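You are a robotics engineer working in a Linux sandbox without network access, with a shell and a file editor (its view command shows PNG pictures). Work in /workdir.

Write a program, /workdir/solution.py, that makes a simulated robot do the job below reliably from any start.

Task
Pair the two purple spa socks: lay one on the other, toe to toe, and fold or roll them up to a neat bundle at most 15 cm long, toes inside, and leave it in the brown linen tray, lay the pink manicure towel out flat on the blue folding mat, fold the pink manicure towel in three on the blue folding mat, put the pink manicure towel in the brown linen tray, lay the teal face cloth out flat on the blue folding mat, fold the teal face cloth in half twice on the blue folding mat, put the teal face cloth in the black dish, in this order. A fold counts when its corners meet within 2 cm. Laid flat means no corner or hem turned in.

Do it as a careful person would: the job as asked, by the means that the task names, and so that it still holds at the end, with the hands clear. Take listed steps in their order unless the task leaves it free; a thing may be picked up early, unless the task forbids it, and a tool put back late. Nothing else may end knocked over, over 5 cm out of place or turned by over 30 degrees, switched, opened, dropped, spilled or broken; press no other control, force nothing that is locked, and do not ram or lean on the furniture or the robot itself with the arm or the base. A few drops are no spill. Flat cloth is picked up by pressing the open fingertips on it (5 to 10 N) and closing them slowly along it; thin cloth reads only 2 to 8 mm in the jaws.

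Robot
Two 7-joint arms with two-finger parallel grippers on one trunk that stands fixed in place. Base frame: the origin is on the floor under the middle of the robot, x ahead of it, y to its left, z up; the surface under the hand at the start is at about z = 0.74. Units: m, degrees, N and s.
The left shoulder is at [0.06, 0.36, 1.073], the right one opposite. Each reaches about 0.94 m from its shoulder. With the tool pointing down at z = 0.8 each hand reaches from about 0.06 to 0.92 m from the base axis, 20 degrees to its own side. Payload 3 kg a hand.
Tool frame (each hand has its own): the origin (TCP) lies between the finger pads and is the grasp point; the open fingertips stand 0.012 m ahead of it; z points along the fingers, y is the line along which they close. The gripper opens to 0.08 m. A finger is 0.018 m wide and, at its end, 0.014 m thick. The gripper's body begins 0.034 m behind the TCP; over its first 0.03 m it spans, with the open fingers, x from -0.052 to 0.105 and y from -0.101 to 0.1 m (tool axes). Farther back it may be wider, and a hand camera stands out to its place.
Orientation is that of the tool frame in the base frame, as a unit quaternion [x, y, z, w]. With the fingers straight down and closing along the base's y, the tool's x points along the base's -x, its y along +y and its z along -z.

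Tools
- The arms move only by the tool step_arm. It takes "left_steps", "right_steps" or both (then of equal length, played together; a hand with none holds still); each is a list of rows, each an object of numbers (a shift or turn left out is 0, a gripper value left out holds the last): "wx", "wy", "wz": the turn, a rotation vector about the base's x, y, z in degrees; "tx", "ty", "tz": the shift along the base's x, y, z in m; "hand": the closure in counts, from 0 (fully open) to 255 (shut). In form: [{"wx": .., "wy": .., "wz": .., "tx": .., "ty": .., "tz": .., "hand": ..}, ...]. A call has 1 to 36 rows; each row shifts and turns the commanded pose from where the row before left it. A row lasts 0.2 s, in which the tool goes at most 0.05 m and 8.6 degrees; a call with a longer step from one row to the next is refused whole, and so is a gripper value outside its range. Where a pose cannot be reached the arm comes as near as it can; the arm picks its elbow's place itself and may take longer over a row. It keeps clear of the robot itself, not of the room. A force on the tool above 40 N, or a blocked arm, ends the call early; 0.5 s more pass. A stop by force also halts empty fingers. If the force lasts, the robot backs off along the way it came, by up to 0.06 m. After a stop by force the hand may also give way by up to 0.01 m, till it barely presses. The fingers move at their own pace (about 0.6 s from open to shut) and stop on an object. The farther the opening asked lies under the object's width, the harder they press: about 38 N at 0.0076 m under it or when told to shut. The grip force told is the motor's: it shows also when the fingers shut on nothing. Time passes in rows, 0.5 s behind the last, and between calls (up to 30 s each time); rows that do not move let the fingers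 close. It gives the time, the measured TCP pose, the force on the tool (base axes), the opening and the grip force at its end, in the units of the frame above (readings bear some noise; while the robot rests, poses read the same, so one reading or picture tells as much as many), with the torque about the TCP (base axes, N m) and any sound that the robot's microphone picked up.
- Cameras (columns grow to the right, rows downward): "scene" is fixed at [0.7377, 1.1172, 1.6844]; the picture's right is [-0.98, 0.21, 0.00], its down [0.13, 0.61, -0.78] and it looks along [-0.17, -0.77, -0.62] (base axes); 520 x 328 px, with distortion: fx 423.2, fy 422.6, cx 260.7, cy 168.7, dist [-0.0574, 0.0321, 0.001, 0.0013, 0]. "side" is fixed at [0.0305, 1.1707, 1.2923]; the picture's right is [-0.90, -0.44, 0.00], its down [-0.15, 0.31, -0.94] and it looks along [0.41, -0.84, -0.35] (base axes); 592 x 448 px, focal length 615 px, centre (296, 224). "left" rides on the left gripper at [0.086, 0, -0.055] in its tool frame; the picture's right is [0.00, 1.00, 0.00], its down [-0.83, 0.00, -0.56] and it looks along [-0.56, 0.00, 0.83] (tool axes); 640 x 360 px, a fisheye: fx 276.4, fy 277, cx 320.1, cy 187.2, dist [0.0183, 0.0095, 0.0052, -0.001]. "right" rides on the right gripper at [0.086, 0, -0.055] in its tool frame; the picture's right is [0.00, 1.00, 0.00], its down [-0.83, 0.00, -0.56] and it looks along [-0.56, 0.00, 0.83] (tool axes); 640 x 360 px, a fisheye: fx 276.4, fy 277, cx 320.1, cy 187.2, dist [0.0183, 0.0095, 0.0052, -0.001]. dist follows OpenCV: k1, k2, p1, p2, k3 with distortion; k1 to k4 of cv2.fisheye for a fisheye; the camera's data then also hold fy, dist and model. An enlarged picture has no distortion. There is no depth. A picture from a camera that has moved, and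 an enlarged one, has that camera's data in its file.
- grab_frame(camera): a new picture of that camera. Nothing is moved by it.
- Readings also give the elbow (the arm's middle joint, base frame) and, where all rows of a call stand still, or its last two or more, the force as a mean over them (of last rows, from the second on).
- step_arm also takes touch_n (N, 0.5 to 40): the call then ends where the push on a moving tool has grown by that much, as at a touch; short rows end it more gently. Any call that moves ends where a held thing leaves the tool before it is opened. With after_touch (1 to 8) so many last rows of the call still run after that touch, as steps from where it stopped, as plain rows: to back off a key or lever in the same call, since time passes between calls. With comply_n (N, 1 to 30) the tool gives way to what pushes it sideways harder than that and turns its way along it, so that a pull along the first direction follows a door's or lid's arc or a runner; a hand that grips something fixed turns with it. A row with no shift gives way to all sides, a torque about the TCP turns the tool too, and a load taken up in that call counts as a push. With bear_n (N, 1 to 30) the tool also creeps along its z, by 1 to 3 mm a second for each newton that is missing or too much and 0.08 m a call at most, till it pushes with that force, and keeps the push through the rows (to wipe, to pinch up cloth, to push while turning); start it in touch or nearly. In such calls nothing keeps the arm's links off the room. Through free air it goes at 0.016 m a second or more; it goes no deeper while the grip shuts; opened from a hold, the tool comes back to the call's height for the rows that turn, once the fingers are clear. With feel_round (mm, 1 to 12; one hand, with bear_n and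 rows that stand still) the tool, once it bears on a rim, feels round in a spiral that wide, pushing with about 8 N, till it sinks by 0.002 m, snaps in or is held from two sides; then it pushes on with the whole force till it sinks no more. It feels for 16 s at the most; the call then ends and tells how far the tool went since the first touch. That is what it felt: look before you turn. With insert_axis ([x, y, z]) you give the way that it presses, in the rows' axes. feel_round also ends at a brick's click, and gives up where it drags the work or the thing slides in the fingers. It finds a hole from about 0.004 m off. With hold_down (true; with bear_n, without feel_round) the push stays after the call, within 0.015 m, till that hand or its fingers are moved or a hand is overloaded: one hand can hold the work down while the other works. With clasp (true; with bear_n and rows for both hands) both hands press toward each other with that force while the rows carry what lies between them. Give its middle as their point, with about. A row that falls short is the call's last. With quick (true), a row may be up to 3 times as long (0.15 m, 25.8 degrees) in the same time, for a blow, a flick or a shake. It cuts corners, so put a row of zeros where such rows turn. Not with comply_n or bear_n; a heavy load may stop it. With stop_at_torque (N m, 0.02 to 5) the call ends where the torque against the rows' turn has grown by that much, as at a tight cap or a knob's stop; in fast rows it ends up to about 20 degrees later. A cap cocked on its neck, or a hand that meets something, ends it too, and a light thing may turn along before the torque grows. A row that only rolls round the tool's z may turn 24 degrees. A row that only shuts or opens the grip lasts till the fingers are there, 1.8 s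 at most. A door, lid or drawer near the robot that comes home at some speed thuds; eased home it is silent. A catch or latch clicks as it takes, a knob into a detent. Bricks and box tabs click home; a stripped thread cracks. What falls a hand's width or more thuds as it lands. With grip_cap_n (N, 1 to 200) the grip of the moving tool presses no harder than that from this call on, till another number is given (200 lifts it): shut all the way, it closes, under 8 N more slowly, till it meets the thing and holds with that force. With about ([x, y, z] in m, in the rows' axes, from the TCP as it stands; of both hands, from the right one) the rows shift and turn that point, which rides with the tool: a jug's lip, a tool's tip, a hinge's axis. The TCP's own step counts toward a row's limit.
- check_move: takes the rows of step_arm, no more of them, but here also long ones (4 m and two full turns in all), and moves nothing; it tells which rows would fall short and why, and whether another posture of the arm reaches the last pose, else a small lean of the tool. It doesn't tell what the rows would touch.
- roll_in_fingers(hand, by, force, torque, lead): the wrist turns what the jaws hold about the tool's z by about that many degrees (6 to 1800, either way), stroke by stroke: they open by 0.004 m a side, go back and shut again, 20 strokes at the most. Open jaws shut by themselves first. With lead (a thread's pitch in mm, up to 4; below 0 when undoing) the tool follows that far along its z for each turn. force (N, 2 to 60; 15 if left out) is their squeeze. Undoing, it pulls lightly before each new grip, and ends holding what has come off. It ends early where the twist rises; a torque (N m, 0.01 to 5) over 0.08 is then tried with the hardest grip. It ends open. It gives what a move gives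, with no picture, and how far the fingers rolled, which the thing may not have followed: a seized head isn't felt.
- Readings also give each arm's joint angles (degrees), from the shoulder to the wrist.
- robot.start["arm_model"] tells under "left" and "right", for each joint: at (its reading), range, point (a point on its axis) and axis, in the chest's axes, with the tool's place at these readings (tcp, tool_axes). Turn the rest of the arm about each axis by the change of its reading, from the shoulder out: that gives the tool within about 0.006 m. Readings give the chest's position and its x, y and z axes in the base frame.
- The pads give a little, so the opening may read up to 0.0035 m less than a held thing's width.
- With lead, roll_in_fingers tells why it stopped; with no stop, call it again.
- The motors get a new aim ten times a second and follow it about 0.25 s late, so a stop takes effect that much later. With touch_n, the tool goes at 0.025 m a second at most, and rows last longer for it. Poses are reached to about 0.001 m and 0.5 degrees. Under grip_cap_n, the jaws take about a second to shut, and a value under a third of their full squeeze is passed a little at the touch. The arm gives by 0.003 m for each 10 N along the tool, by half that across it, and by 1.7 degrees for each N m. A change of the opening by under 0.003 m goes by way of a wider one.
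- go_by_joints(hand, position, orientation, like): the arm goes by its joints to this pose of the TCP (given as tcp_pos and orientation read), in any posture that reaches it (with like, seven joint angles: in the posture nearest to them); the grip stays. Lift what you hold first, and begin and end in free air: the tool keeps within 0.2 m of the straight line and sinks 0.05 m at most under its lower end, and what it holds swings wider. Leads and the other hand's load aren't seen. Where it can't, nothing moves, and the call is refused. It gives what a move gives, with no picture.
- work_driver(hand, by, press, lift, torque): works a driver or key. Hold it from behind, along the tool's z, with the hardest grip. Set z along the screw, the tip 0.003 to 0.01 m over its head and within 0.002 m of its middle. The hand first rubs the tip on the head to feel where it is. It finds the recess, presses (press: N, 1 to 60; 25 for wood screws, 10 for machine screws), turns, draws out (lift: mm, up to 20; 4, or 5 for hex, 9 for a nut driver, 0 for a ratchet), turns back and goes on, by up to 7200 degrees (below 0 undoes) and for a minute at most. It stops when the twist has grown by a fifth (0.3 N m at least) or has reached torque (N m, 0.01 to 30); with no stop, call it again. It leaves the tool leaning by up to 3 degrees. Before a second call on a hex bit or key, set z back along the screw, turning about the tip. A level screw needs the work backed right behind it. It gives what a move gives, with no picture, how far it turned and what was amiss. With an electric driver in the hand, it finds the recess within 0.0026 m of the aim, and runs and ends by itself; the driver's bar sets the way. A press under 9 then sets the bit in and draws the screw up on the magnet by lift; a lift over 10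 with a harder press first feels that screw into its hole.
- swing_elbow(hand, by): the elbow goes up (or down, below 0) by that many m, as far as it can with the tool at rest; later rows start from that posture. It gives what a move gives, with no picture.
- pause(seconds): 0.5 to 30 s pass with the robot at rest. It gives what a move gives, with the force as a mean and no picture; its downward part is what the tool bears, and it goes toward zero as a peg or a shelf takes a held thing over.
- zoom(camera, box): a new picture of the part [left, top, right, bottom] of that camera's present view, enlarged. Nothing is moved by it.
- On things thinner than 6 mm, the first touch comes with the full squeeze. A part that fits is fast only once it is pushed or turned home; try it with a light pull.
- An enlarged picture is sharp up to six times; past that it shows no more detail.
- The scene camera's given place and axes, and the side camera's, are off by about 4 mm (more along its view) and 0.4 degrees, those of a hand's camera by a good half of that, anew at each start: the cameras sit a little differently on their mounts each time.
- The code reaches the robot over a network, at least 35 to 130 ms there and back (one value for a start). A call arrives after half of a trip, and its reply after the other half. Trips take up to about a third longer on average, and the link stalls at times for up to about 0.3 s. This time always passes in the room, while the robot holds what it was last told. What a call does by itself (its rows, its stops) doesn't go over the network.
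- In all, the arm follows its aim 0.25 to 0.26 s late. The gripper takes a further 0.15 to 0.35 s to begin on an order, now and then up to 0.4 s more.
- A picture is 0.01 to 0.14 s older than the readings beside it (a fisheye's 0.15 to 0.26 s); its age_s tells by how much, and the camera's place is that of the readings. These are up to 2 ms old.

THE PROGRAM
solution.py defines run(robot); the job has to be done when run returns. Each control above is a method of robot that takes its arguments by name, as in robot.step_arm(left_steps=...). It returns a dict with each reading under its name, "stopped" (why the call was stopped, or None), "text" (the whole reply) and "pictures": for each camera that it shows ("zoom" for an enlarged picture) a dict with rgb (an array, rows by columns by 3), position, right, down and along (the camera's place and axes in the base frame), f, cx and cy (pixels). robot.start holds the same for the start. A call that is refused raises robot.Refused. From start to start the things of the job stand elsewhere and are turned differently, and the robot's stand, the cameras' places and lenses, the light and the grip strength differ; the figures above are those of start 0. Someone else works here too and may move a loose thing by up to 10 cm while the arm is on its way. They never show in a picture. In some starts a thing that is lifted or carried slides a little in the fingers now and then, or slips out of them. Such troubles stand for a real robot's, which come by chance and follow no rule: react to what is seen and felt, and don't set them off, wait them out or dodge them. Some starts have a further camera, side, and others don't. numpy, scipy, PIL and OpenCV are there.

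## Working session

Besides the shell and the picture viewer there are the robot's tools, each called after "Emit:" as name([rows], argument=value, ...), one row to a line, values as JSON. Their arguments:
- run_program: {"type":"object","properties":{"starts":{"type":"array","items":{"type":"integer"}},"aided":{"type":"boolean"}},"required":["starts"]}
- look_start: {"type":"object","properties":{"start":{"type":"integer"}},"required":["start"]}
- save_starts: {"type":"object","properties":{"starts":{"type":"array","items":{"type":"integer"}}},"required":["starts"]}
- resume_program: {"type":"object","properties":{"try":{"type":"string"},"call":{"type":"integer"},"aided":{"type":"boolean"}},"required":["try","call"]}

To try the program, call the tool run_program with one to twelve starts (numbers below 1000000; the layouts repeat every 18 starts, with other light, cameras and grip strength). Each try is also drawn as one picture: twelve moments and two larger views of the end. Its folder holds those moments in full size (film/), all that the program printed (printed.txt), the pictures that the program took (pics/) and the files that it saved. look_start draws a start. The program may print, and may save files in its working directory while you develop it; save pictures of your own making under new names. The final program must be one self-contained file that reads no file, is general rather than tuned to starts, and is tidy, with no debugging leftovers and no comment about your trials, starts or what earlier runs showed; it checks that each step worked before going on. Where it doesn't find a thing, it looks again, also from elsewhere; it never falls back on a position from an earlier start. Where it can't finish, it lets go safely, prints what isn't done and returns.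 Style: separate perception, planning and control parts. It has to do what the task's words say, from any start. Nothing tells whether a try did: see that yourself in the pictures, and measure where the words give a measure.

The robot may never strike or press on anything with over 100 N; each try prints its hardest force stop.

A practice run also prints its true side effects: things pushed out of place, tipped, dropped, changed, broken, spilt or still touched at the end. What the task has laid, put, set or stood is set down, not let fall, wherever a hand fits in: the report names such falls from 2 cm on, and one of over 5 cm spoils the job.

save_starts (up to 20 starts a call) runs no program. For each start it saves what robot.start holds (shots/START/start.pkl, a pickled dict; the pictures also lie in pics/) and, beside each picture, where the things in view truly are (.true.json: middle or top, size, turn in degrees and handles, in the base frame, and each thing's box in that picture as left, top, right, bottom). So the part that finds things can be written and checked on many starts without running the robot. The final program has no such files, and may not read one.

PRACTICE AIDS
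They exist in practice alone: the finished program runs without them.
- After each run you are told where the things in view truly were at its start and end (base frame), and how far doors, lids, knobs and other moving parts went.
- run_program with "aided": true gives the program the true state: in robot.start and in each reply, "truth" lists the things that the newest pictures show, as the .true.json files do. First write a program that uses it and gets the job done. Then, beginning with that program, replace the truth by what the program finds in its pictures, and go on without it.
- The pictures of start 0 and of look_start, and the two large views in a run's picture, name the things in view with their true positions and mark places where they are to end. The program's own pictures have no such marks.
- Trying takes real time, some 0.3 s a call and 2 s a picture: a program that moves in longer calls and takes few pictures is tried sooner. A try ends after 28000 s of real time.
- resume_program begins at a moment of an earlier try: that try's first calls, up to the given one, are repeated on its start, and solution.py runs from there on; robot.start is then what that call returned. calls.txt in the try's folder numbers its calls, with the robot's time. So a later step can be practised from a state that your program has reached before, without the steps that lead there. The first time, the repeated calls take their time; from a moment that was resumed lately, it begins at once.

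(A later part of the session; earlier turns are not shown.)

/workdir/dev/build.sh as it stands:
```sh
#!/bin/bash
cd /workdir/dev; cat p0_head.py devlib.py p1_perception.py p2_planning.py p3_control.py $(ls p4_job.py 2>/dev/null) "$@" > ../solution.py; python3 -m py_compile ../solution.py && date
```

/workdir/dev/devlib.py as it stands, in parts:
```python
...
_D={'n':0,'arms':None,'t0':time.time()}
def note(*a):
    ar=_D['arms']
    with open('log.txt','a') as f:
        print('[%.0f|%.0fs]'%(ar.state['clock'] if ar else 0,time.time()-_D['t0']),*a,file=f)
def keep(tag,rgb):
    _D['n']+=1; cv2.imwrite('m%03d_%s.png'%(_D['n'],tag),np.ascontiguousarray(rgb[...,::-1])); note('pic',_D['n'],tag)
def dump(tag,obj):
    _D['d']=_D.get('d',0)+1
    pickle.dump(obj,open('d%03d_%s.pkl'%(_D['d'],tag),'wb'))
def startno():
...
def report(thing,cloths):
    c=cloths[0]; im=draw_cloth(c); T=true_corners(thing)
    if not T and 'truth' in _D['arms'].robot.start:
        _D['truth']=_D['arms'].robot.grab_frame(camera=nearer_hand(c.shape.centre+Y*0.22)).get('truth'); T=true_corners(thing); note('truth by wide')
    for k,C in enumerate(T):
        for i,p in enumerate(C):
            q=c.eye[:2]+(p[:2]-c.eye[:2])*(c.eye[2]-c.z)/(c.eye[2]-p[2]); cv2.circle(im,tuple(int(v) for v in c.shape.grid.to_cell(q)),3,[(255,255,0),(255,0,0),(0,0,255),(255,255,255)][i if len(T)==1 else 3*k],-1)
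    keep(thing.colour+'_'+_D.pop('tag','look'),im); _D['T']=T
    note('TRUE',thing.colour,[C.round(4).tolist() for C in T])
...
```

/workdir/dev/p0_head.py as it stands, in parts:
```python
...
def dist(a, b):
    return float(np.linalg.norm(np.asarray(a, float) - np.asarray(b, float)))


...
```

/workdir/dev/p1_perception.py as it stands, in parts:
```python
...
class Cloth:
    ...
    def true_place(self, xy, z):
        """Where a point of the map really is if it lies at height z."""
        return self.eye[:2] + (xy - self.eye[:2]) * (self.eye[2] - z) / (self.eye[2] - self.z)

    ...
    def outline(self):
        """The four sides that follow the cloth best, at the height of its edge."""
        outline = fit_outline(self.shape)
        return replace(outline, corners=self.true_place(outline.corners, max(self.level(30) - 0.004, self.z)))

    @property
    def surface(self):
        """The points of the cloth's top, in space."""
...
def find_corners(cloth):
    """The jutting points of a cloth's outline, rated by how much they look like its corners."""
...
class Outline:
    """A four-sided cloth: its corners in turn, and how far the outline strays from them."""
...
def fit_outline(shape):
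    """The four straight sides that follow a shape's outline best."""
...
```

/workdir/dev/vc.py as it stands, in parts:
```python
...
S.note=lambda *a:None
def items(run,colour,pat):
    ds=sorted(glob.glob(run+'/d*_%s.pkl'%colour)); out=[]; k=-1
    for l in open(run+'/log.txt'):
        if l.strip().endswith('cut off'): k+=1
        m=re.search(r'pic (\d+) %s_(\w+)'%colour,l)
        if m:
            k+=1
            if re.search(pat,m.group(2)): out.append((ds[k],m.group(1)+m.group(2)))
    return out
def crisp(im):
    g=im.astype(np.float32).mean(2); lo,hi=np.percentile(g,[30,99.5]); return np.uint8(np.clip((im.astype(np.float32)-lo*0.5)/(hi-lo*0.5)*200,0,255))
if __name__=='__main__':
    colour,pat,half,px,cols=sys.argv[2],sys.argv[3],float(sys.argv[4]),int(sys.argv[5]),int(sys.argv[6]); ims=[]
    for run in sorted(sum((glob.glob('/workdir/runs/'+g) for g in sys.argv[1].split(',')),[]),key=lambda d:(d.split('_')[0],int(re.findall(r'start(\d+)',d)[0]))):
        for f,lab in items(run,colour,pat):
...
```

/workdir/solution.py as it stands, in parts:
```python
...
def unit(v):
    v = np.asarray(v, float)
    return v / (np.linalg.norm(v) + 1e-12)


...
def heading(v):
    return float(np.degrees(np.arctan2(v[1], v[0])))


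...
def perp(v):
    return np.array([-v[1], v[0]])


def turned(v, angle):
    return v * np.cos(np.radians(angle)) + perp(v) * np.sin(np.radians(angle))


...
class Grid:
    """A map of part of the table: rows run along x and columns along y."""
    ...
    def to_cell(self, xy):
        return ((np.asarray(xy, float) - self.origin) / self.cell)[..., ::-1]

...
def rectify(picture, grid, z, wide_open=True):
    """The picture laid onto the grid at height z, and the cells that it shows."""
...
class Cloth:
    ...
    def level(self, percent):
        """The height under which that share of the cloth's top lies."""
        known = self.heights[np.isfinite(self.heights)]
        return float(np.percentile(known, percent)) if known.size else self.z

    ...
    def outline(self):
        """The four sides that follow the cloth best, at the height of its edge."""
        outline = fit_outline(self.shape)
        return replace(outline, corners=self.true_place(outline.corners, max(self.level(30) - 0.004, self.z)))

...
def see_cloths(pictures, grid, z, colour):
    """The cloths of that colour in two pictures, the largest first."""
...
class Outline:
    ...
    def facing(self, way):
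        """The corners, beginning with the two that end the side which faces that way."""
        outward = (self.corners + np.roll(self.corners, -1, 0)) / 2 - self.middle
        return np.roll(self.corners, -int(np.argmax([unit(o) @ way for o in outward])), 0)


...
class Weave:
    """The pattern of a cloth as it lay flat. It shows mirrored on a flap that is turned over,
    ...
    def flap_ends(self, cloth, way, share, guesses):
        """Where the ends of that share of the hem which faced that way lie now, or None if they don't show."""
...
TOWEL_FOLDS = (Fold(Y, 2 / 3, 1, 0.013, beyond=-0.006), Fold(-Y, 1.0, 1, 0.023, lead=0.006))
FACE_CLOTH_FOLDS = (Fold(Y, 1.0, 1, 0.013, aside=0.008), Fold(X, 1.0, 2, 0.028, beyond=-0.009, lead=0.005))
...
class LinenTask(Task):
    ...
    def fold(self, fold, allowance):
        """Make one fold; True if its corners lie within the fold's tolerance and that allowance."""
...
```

View /workdir/v/b.png

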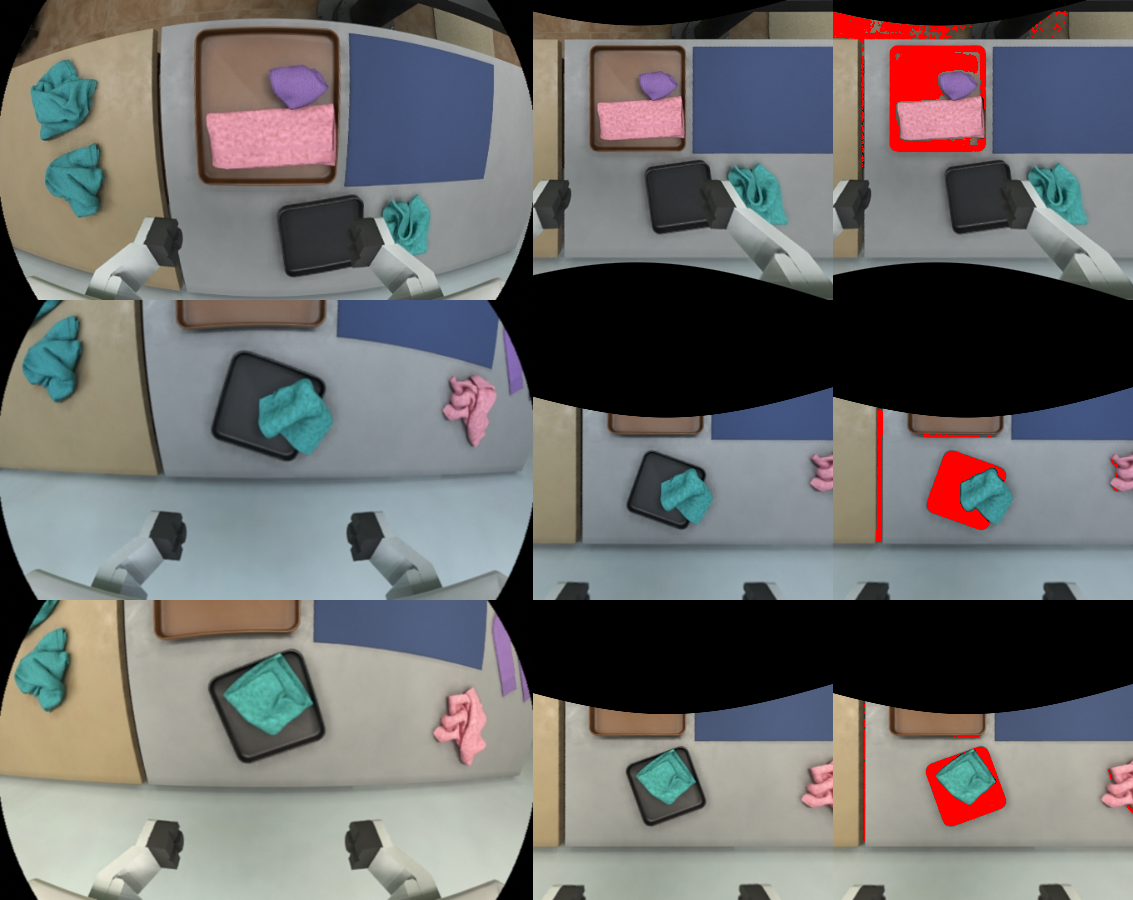

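View /workdir/v/a.png

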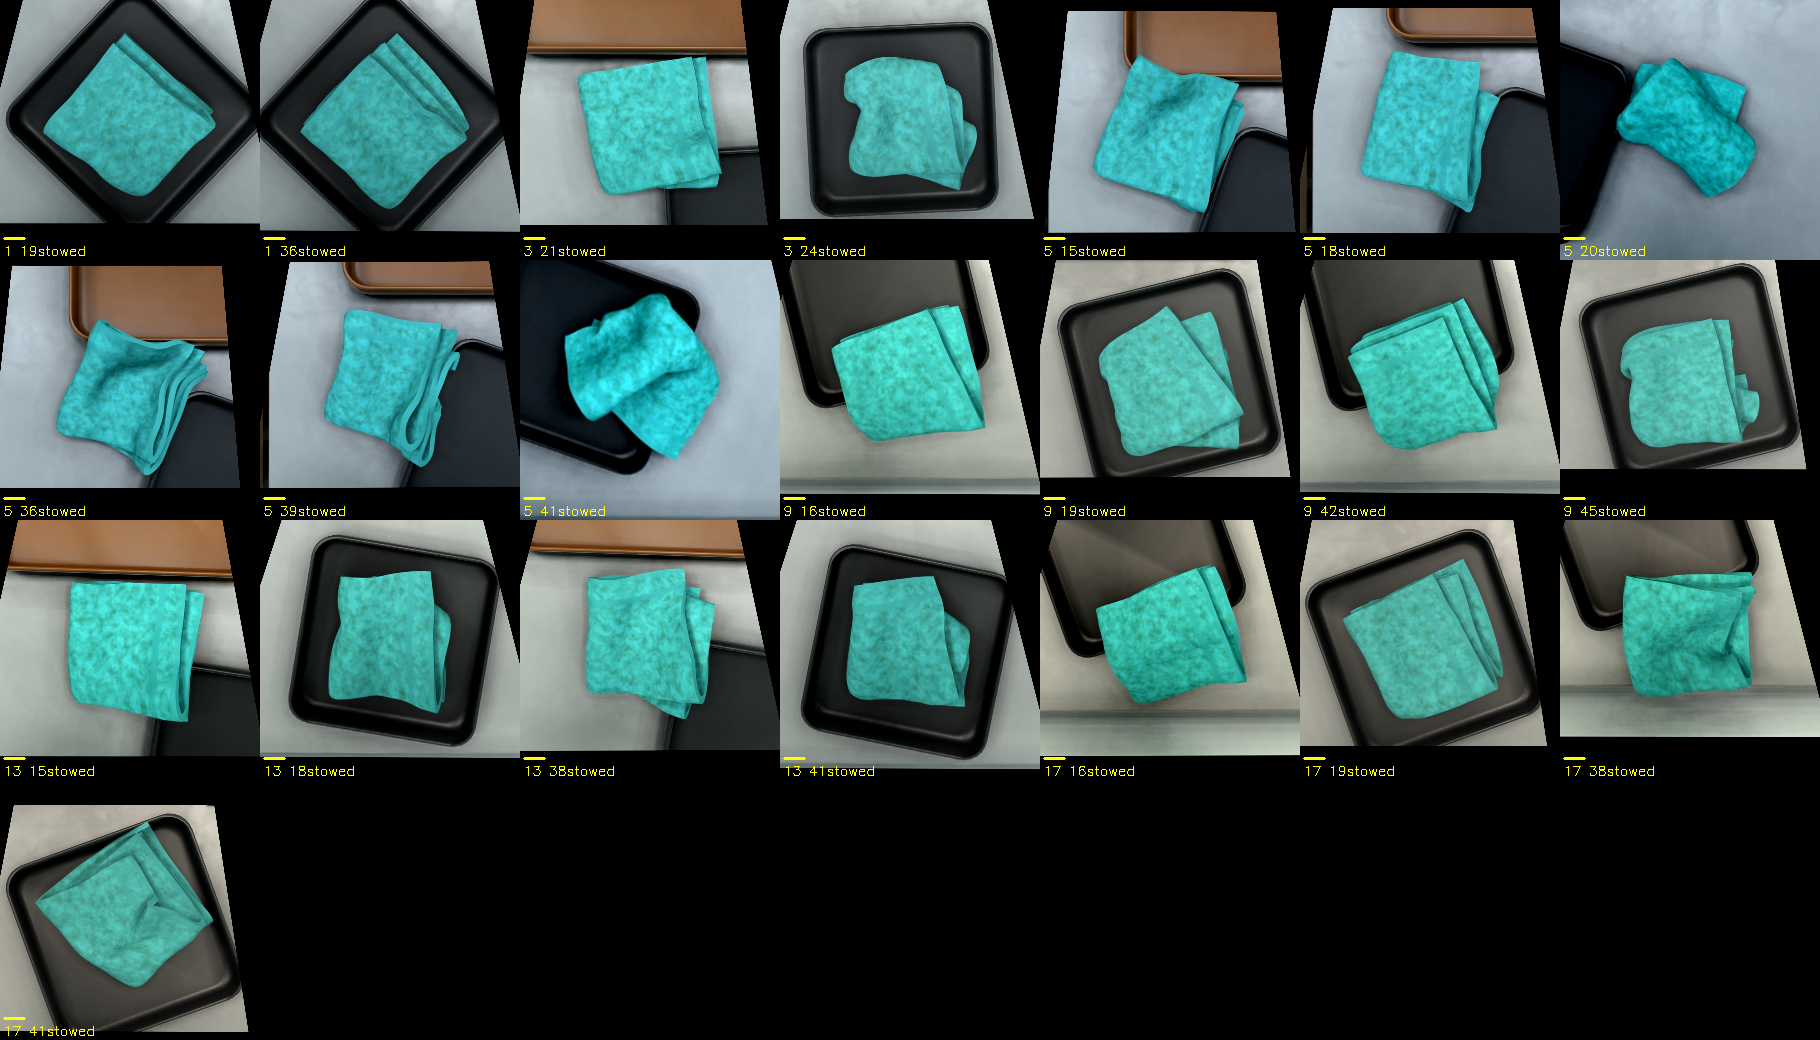

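```bash
cd /workdir/dev; cat > t21.py <<'EOF'
import sys,glob,pickle,re,numpy as np,cv2,time
sys.path.insert(0,'/workdir'); import solution as S
from solution import *
from vc import items,crisp
S.note=lambda *a:None
np.set_printoptions(precision=0,suppress=True,linewidth=200)
def load(f,colour):
    p,m,h,z=pickle.load(open(f,'rb')); c=S.see_cloths(p,S.Grid(m,np.array(h),0.001),z,colour)[0]; c.p=p; return c
def measure(w,c,fold,ways):
    for way in ways:
        a,b,cc,d=c.outline.facing(way); e=w.flap_ends(c,fold.way,1/fold.layers,np.array([d,cc]))
        if e is not None:
            out=unit(cc+d-a-b); side=unit(b-a); n=perp(side)
            return e,'T %s O %s gap %s side %s'%(((e-a)@n*1000).round(),((np.array([d,cc])-a)@n*1000).round(),((np.array([d,cc])-e)@n*1000).round(),((e-np.array([d,cc]))@side*1000).round()),way
    return None,None,ways[0]
ims=[]
def pic(c,e,way,lab,half):
    px=300; g=S.Grid(c.outline.middle,half,2*half/px); z=c.level(40); im=crisp(S.rectify(c.p[0],g,z)[0]).copy()
    for q in ([] if e is None else e): cv2.circle(im,tuple(int(v) for v in g.to_cell(q)),3,(255,0,0),1)
    a,b,cc,d=c.outline.facing(way); ang=heading(a+b-cc-d); im=cv2.warpAffine(im,cv2.getRotationMatrix2D((px/2,px/2),-ang,1),(px,px))
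    n=int(0.02/g.cell); cv2.line(im,(4,px-22),(4+n,px-22),(255,255,0),2); cv2.putText(im,lab,(3,px-5),0,0.45,(255,255,0),1); ims.append(im)
colour=sys.argv[2]; folds=dict(pink=TOWEL_FOLDS,teal=FACE_CLOTH_FOLDS)[colour]
for run in sorted(sum((glob.glob('/workdir/runs/'+g) for g in sys.argv[1].split(',')),[])):
    it=items(run,colour,'.'); s=run.split('start')[1]
    for k in range(1,len(it)):
        if 'stowed' in it[k][1] and 'stowed' not in it[k-1][1]:
            j=k-1
            while re.search('fold|nudged|probed',it[j][1]): j-=1
            w=Weave(load(it[j][0],colour)); c0=load(it[k-1][0],colour); f=folds[1]; half=0.1 if colour=='teal' else 0.16
            e0,t0,w0=measure(w,c0,f,[f.way]); pic(c0,e0,w0,s+' '+it[k-1][1],half); print(s,it[k][1],'before',t0)
            for m in range(k,len(it)):
                if 'stowed' not in it[m][1] or (m>k and len(sys.argv)<4): break
                c1=load(it[m][0],colour); e1,t1,w1=measure(w,c1,f,[turned(f.way,a) for a in (-70,-20,-120)]); print('            after',t1); pic(c1,e1,w1,s+' '+it[m][1],half)
ims+=[ims[0]*0]*(-len(ims)%6); cv2.imwrite('/workdir/v/a.png',np.vstack([np.hstack(ims[i:i+6]) for i in range(0,len(ims),6)])[...,::-1])
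EOF
python3 t21.py '015_*' pink; python3 t21.py '015_*' teal
```

```text
10 27stowed before T [128. 129.] O [125. 123.] gap [-3. -6.] side [ -1. -11.]
            after T [124. 127.] O [124. 124.] gap [ 0. -3.] side [ -1. -10.]
16 28stowed before T [120. 113.] O [125. 127.] gap [ 5. 15.] side [11.  4.]
            after T [116. 108.] O [124. 117.] gap [8. 9.] side [16. 13.]
2 25stowed before T [119. 121.] O [121. 122.] gap [2. 1.] side [ -5. -13.]
            after T [116. 118.] O [118. 121.] gap [2. 3.] side [ -5. -12.]
7 30stowed before T [123. 123.] O [125. 123.] gap [2. 0.] side [-1. -5.]
            after T [117. 119.] O [121. 123.] gap [5. 5.] side [-1. -6.]
1 19stowed before T [120. 122.] O [136. 126.] gap [17.  5.] side [ 1. -8.]
            after T [111. 115.] O [132. 119.] gap [20.  4.] side [ -4. -12.]
1 36stowed before T [125. 124.] O [138. 129.] gap [13.  6.] side [-4. -5.]
            after T [107. 109.] O [144. 126.] gap [37. 17.] side [-7. -7.]Traceback (most recent call last):
  File "/workdir/dev/t21.py", line 24, in <module>
    it=items(run,colour,'.'); s=run.split('start')[1]
  File "/workdir/dev/vc.py", line 11, in items
    if re.search(pat,m.group(2)): out.append((ds[k],m.group(1)+m.group(2)))
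                                              ~~^^^
IndexError: list index out of range
```

View /workdir/v/a.png

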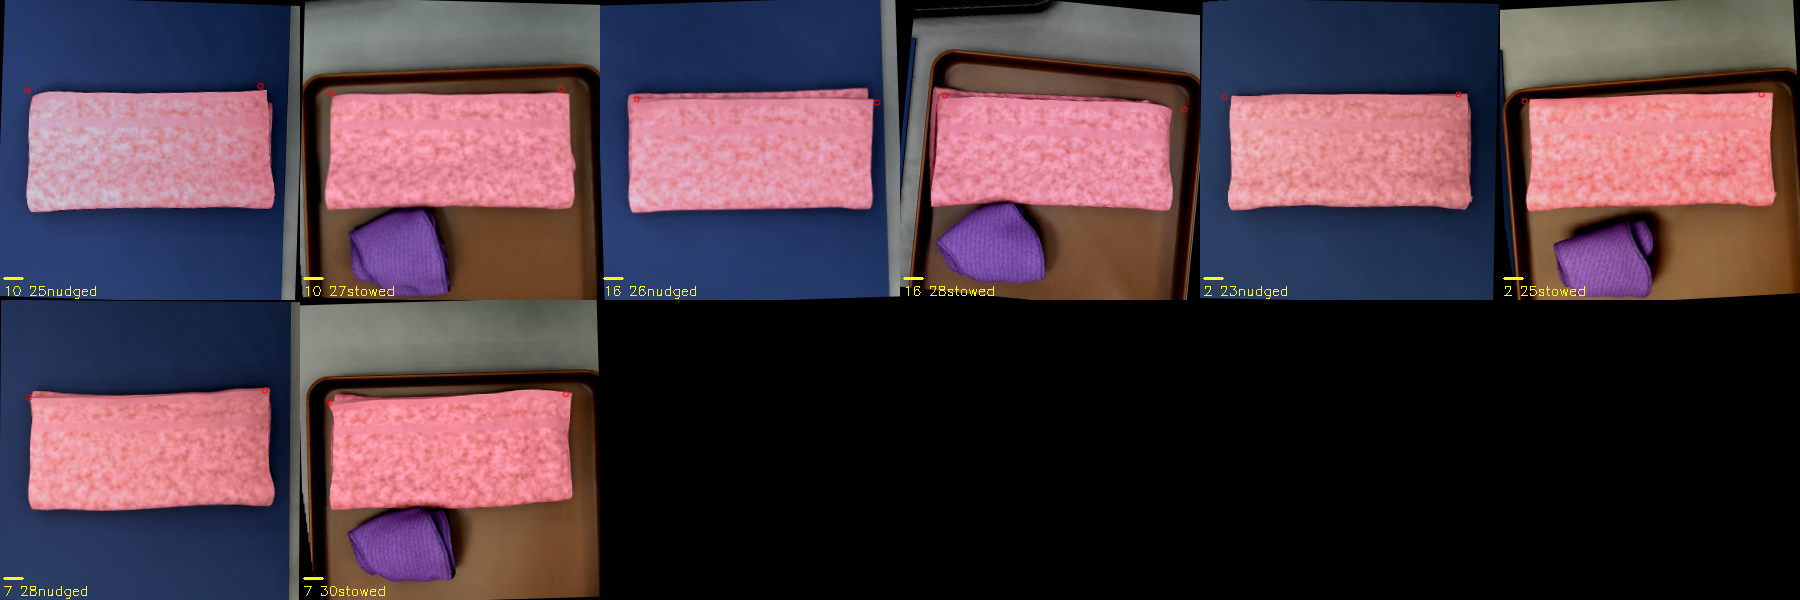

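```bash
cd /workdir/dev; python3 - <<'EOF'
def sub(f,a,b):
    s=open(f).read(); assert s.count(a)==1,(f,a,s.count(a)); open(f,'w').write(s.replace(a,b))
sub('p1_perception.py','''        outline = fit_outline(self.shape)
        return replace(outline, corners=self.true_place(outline.corners, max(self.level(30) - 0.004, self.z)))
''','''        outline = fit_outline(self.shape)
        sharp = [corner.on_map for corner in find_corners(self) if corner.likeness > 0.4]
        corners = np.array([next((point for point in sharp if dist(point, corner) < 0.012), corner) for corner in outline.corners])
        return Outline(self.true_place(corners, max(self.level(30) - 0.004, self.z)), outline.stray)
''')
sub('devlib.py',"keep(thing.colour+'_'+_D.pop('tag','look'),im); _D['T']=T","keep(thing.colour+'_'+_D.pop('tag','look'),im); _D['T']=T; note('dump',_D['lastd'])")
sub('devlib.py',"    _D['d']=_D.get('d',0)+1\n","    _D['d']=_D.get('d',0)+1; _D['lastd']=_D['d']\n")
s=open('vc.py').read(); i=s.index('def items'); j=s.index('def crisp')
s=s[:i]+'''def items(run,colour,pat):
    import os
    ds=sorted(glob.glob(run+'/d*_*.pkl')); ds=[d for d in ds if re.search(r'_(pink|teal|purple).pkl',d)]; out=[]; k=-1
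    for l in open(run+'/log.txt'):
        if l.strip().endswith('cut off'): k+=1
        m=re.search(r'pic (\\d+) (pink|teal|purple)_(\\w+)',l)
        if m:
            k+=1
            if m.group(2)==colour and re.search(pat,m.group(3)): out.append((ds[k],m.group(1)+m.group(3)))
    return out
'''+s[j:]; open('vc.py','w').write(s)
EOF
./build.sh r13.py; python3 t21.py '015_*' pink; python3 t21.py '015_*' teal
```

```text
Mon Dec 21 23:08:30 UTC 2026
10 27stowed before T [125. 125.] O [125. 123.] gap [-0. -2.] side [ 1. -6.]
            after T [121. 124.] O [122. 124.] gap [ 1. -0.] side [ 2. -4.]
16 28stowed before T [121. 114.] O [125. 127.] gap [ 4. 13.] side [ 6. -2.]
            after T [117. 109.] O [124. 117.] gap [8. 8.] side [12.  6.]
2 25stowed before T [117. 124.] O [120. 122.] gap [ 3. -2.] side [-1. -7.]
            after T [114. 120.] O [120. 121.] gap [6. 1.] side [ 2. -3.]
7 30stowed before T [123. 122.] O [125. 123.] gap [3. 1.] side [ 3. -3.]
            after T [117. 117.] O [121. 123.] gap [4. 7.] side [ 3. -2.]
1 19stowed before T [123. 124.] O [135. 126.] gap [12.  2.] side [ 3. -6.]
            after T [117. 117.] O [132. 119.] gap [15.  2.] side [-1. -9.]
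1 36stowed before T [123. 121.] O [135. 129.] gap [13.  8.] side [-1. -1.]
            after T [105. 107.] O [140. 126.] gap [35. 20.] side [-7. -1.]
13 15stowed before T [124. 123.] O [142. 132.] gap [18.  9.] side [-2. -3.]
            after T [116. 106.] O [135. 118.] gap [19. 12.] side [-10. -10.]
13 38stowed before T [124. 122.] O [142. 123.] gap [18.  1.] side [-2. -1.]
            after None
15 16stowed before T [123. 119.] O [134. 130.] gap [11. 11.] side [-1. -4.]
            after None
17 16stowed before T [122. 121.] O [135. 131.] gap [13. 10.] side [ 0. -1.]
            after T [118.  96.] O [138. 121.] gap [20. 25.] side [-1.  6.]
17 38stowed before T [120. 122.] O [134. 133.] gap [14. 11.] side [-1. -4.]
            after T [119. 111.] O [133. 119.] gap [14.  8.] side [13. -7.]
3 21stowed before T [123. 121.] O [137. 134.] gap [14. 12.] side [6. 0.]
            after T [118. 109.] O [131. 122.] gap [14. 13.] side [  0. -21.]
5 15stowed before T [117. 120.] O [137. 127.] gap [20.  8.] side [-1. -5.]
            after T [103. 120.] O [118. 126.] gap [15.  6.] side [-1. -9.]
5 36stowed before T [120. 116.] O [135. 125.] gap [15.  9.] side [-1.  1.]
            after None
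9 16stowed before T [123. 119.] O [141. 130.] gap [19. 12.] side [0. 0.]
            after T [110. 113.] O [141. 126.] gap [31. 13.] side [-2. -8.]
9 42stowed before T [128. 124.] O [139. 128.] gap [11.  5.] side [11.  3.]
            after T [102. 111.] O [131. 124.] gap [29. 14.] side [ 8. -1.]
```

View /workdir/v/a.png

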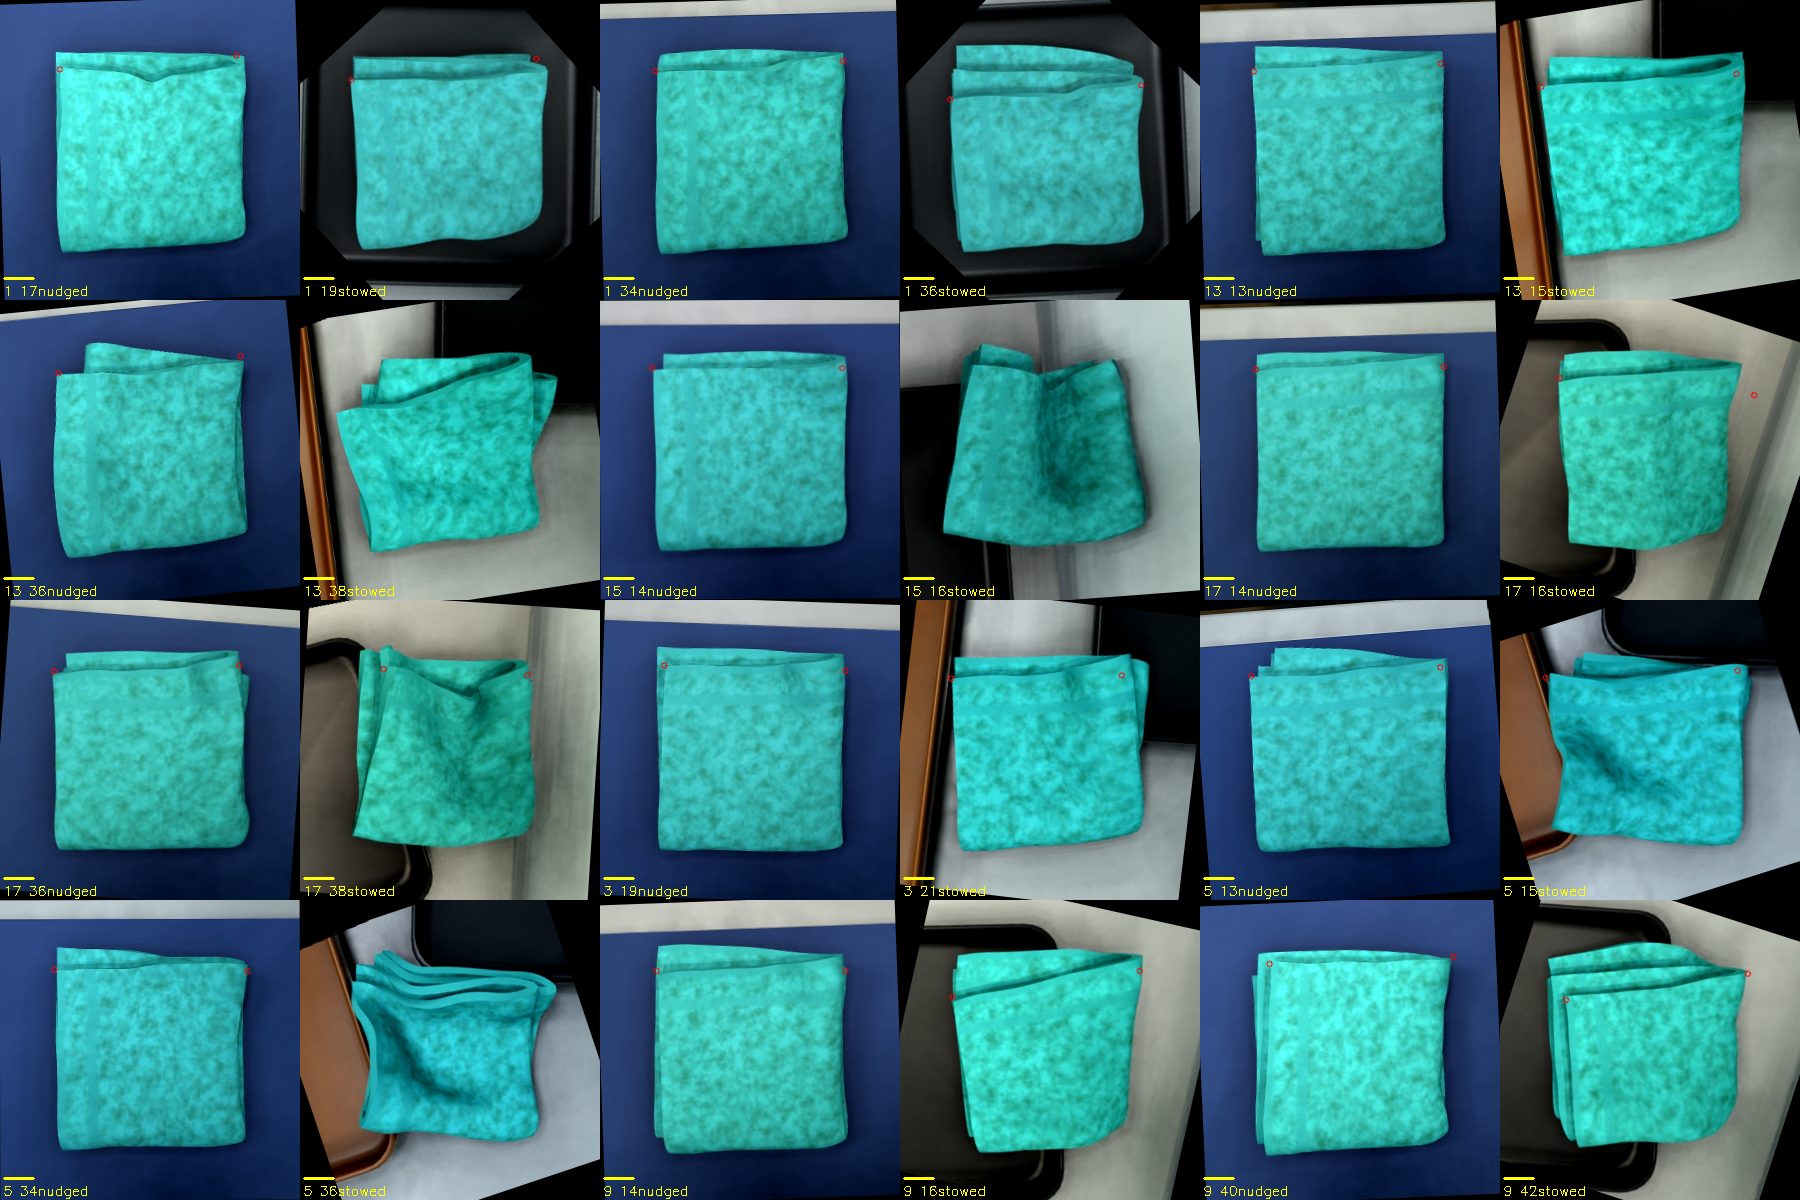

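```bash
cd /workdir/runs; for s in 1 13 15 17 3 5 9; do echo "$s: $(grep -A1 -E 'clearance -0.[34]' 015_start$s/log.txt | grep pinch | sed -E 's/.*\((.*)\).*/\1/' | tr '\n' '|')"; done; for s in 10 16 2 7; do echo "towel $s: $(grep -B4 -E 'pink_stowed' 015_start$s/log.txt | grep pinch | sed -E 's/.*\((.*)\).*/\1/' | tr '\n' '|')"; done
cd ../dev; cat > t22.py <<'EOF'
exec(open('t21.py').read().split("colour=sys.argv[2]")[0])
colour='teal'; f=FACE_CLOTH_FOLDS[1]; rows={}
for run in sorted(glob.glob('/workdir/runs/014_*')):
    it=items(run,colour,'.'); s=run.split('start')[1]
    P=re.findall(r"CARRY (\w+).*\n(?:.*\n)*?.*pinch \{'right': \(([\d.]+), ([\d.]+)",open(run+'/log.txt').read()); n=0
    for k in range(1,len(it)):
        m=re.search('mid.|corner|spine|side',it[k][1])
        if m:
            j=k-1
            while re.search('fold|mid.|corner|spine|side',it[j][1]): j-=1
            rows.setdefault(m.group(0),[]).append((s,it[j],it[k-1],it[k],P[n][1:])); n+=1
for style in sys.argv[1].split(','):
    for s,fl,b,a,P in rows[style]:
        w=Weave(load(fl[0],colour)); c0=load(b[0],colour); c1=load(a[0],colour)
        e0,t0,w0=measure(w,c0,f,[X]); e1,t1,w1=measure(w,c1,f,[X,turned(X,-60),turned(X,60),turned(X,-120)])
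        print(style,s,P,t0,'->',t1); pic(c0,e0,w0,s+' '+b[1],0.1); pic(c1,e1,w1,s+' '+a[1],0.1)
ims=[cv2.resize(i,(225,225),interpolation=cv2.INTER_AREA) for i in ims]
ims+=[ims[0]*0]*(-len(ims)%8); cv2.imwrite('/workdir/v/a.png',np.vstack([np.hstack(ims[i:i+8]) for i in range(0,len(ims),8)])[...,::-1])
EOF
python3 t22.py spine,side,corner,midx,midy,midd | sed -E 's/\. / /g; s/\.\]/]/g; s/ +/ /g'
```

```text
1: 0.7674, 0.014, 29.5, 6.3|0.7683, 0.011, 30.0, 4.2|
13: 0.7689, 0.0091, 29.4, 5.5|0.7686, 0.0119, 27.8, 6.2|
15: 0.7674, 0.0138, 24.2, 5.3|
17: 0.7691, 0.0087, 33.8, 5.6|0.7709, 0.0095, 34.2, 10.6|
3: 0.7683, 0.0094, 30.1, 6.1|
5: 0.7714, 0.0137, 28.3, 12.0|0.7701, 0.0095, 29.9, 10.6|
9: 0.7686, 0.0097, 24.9, 9.0|0.7661, 0.0133, 24.8, 7.8|
towel 10: 0.763, 0.0086, 27.0, 8.4|
towel 16: 0.7651, 0.0084, 19.7, 7.1|
towel 2: 0.7639, 0.0103, 27.7, 6.9|
towel 7: 0.764, 0.0081, 24.9, 6.6|
spine 17 ('0.767', '0.0116') T [124 124] O [143 131] gap [20 8] side [6 3] -> T [114 116] O [131 124] gap [17 8] side [5 4]
spine 3 ('0.7671', '0.0126') T [132 123] O [140 133] gap [8 9] side [13 10] -> T [118 119] O [134 125] gap [15 6] side [4 5]
spine 9 ('0.7666', '0.0148') T [135 127] O [146 133] gap [11 6] side [-0 -2] -> T [119 121] O [135 124] gap [16 3] side [-1 -5]
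side 13 ('0.7677', '0.011') T [137 141] O [147 146] gap [10 5] side [0 0] -> T [119 141] O [127 144] gap [7 4] side [1 1]
side 5 ('0.7669', '0.0148') T [127 123] O [132 124] gap [5 2] side [29 11] -> T [128 122] O [133 122] gap [5 1] side [31 13]
corner 1 ('0.7669', '0.0069') T [119 122] O [143 133] gap [24 11] side [-0 -6] -> T [174 137] O [195 142] gap [22 5] side [ 0 -1]
midx 1 ('0.7696', '0.0115') T [134 129] O [140 130] gap [6 0] side [9 1] -> None
midx 15 ('0.7697', '0.0157') T [128 122] O [144 132] gap [17 10] side [8 0] -> T [ 94 111] O [ 94 121] gap [ 0 10] side [ 2 -8]
midy 17 ('0.7697', '0.0135') T [122 116] O [145 126] gap [23 10] side [-0 -6] -> None
midy 3 ('0.7701', '0.0133') T [115 117] O [139 130] gap [23 12] side [-7 -6] -> T [113 119] O [148 123] gap [35 4] side [-25 -4]
midy 9 ('0.7693', '0.0102') T [127 126] O [147 128] gap [20 2] side [-2 -6] -> None
midd 5 ('0.7688', '0.0099') T [119 112] O [142 127] gap [23 15] side [6 2] -> None
```

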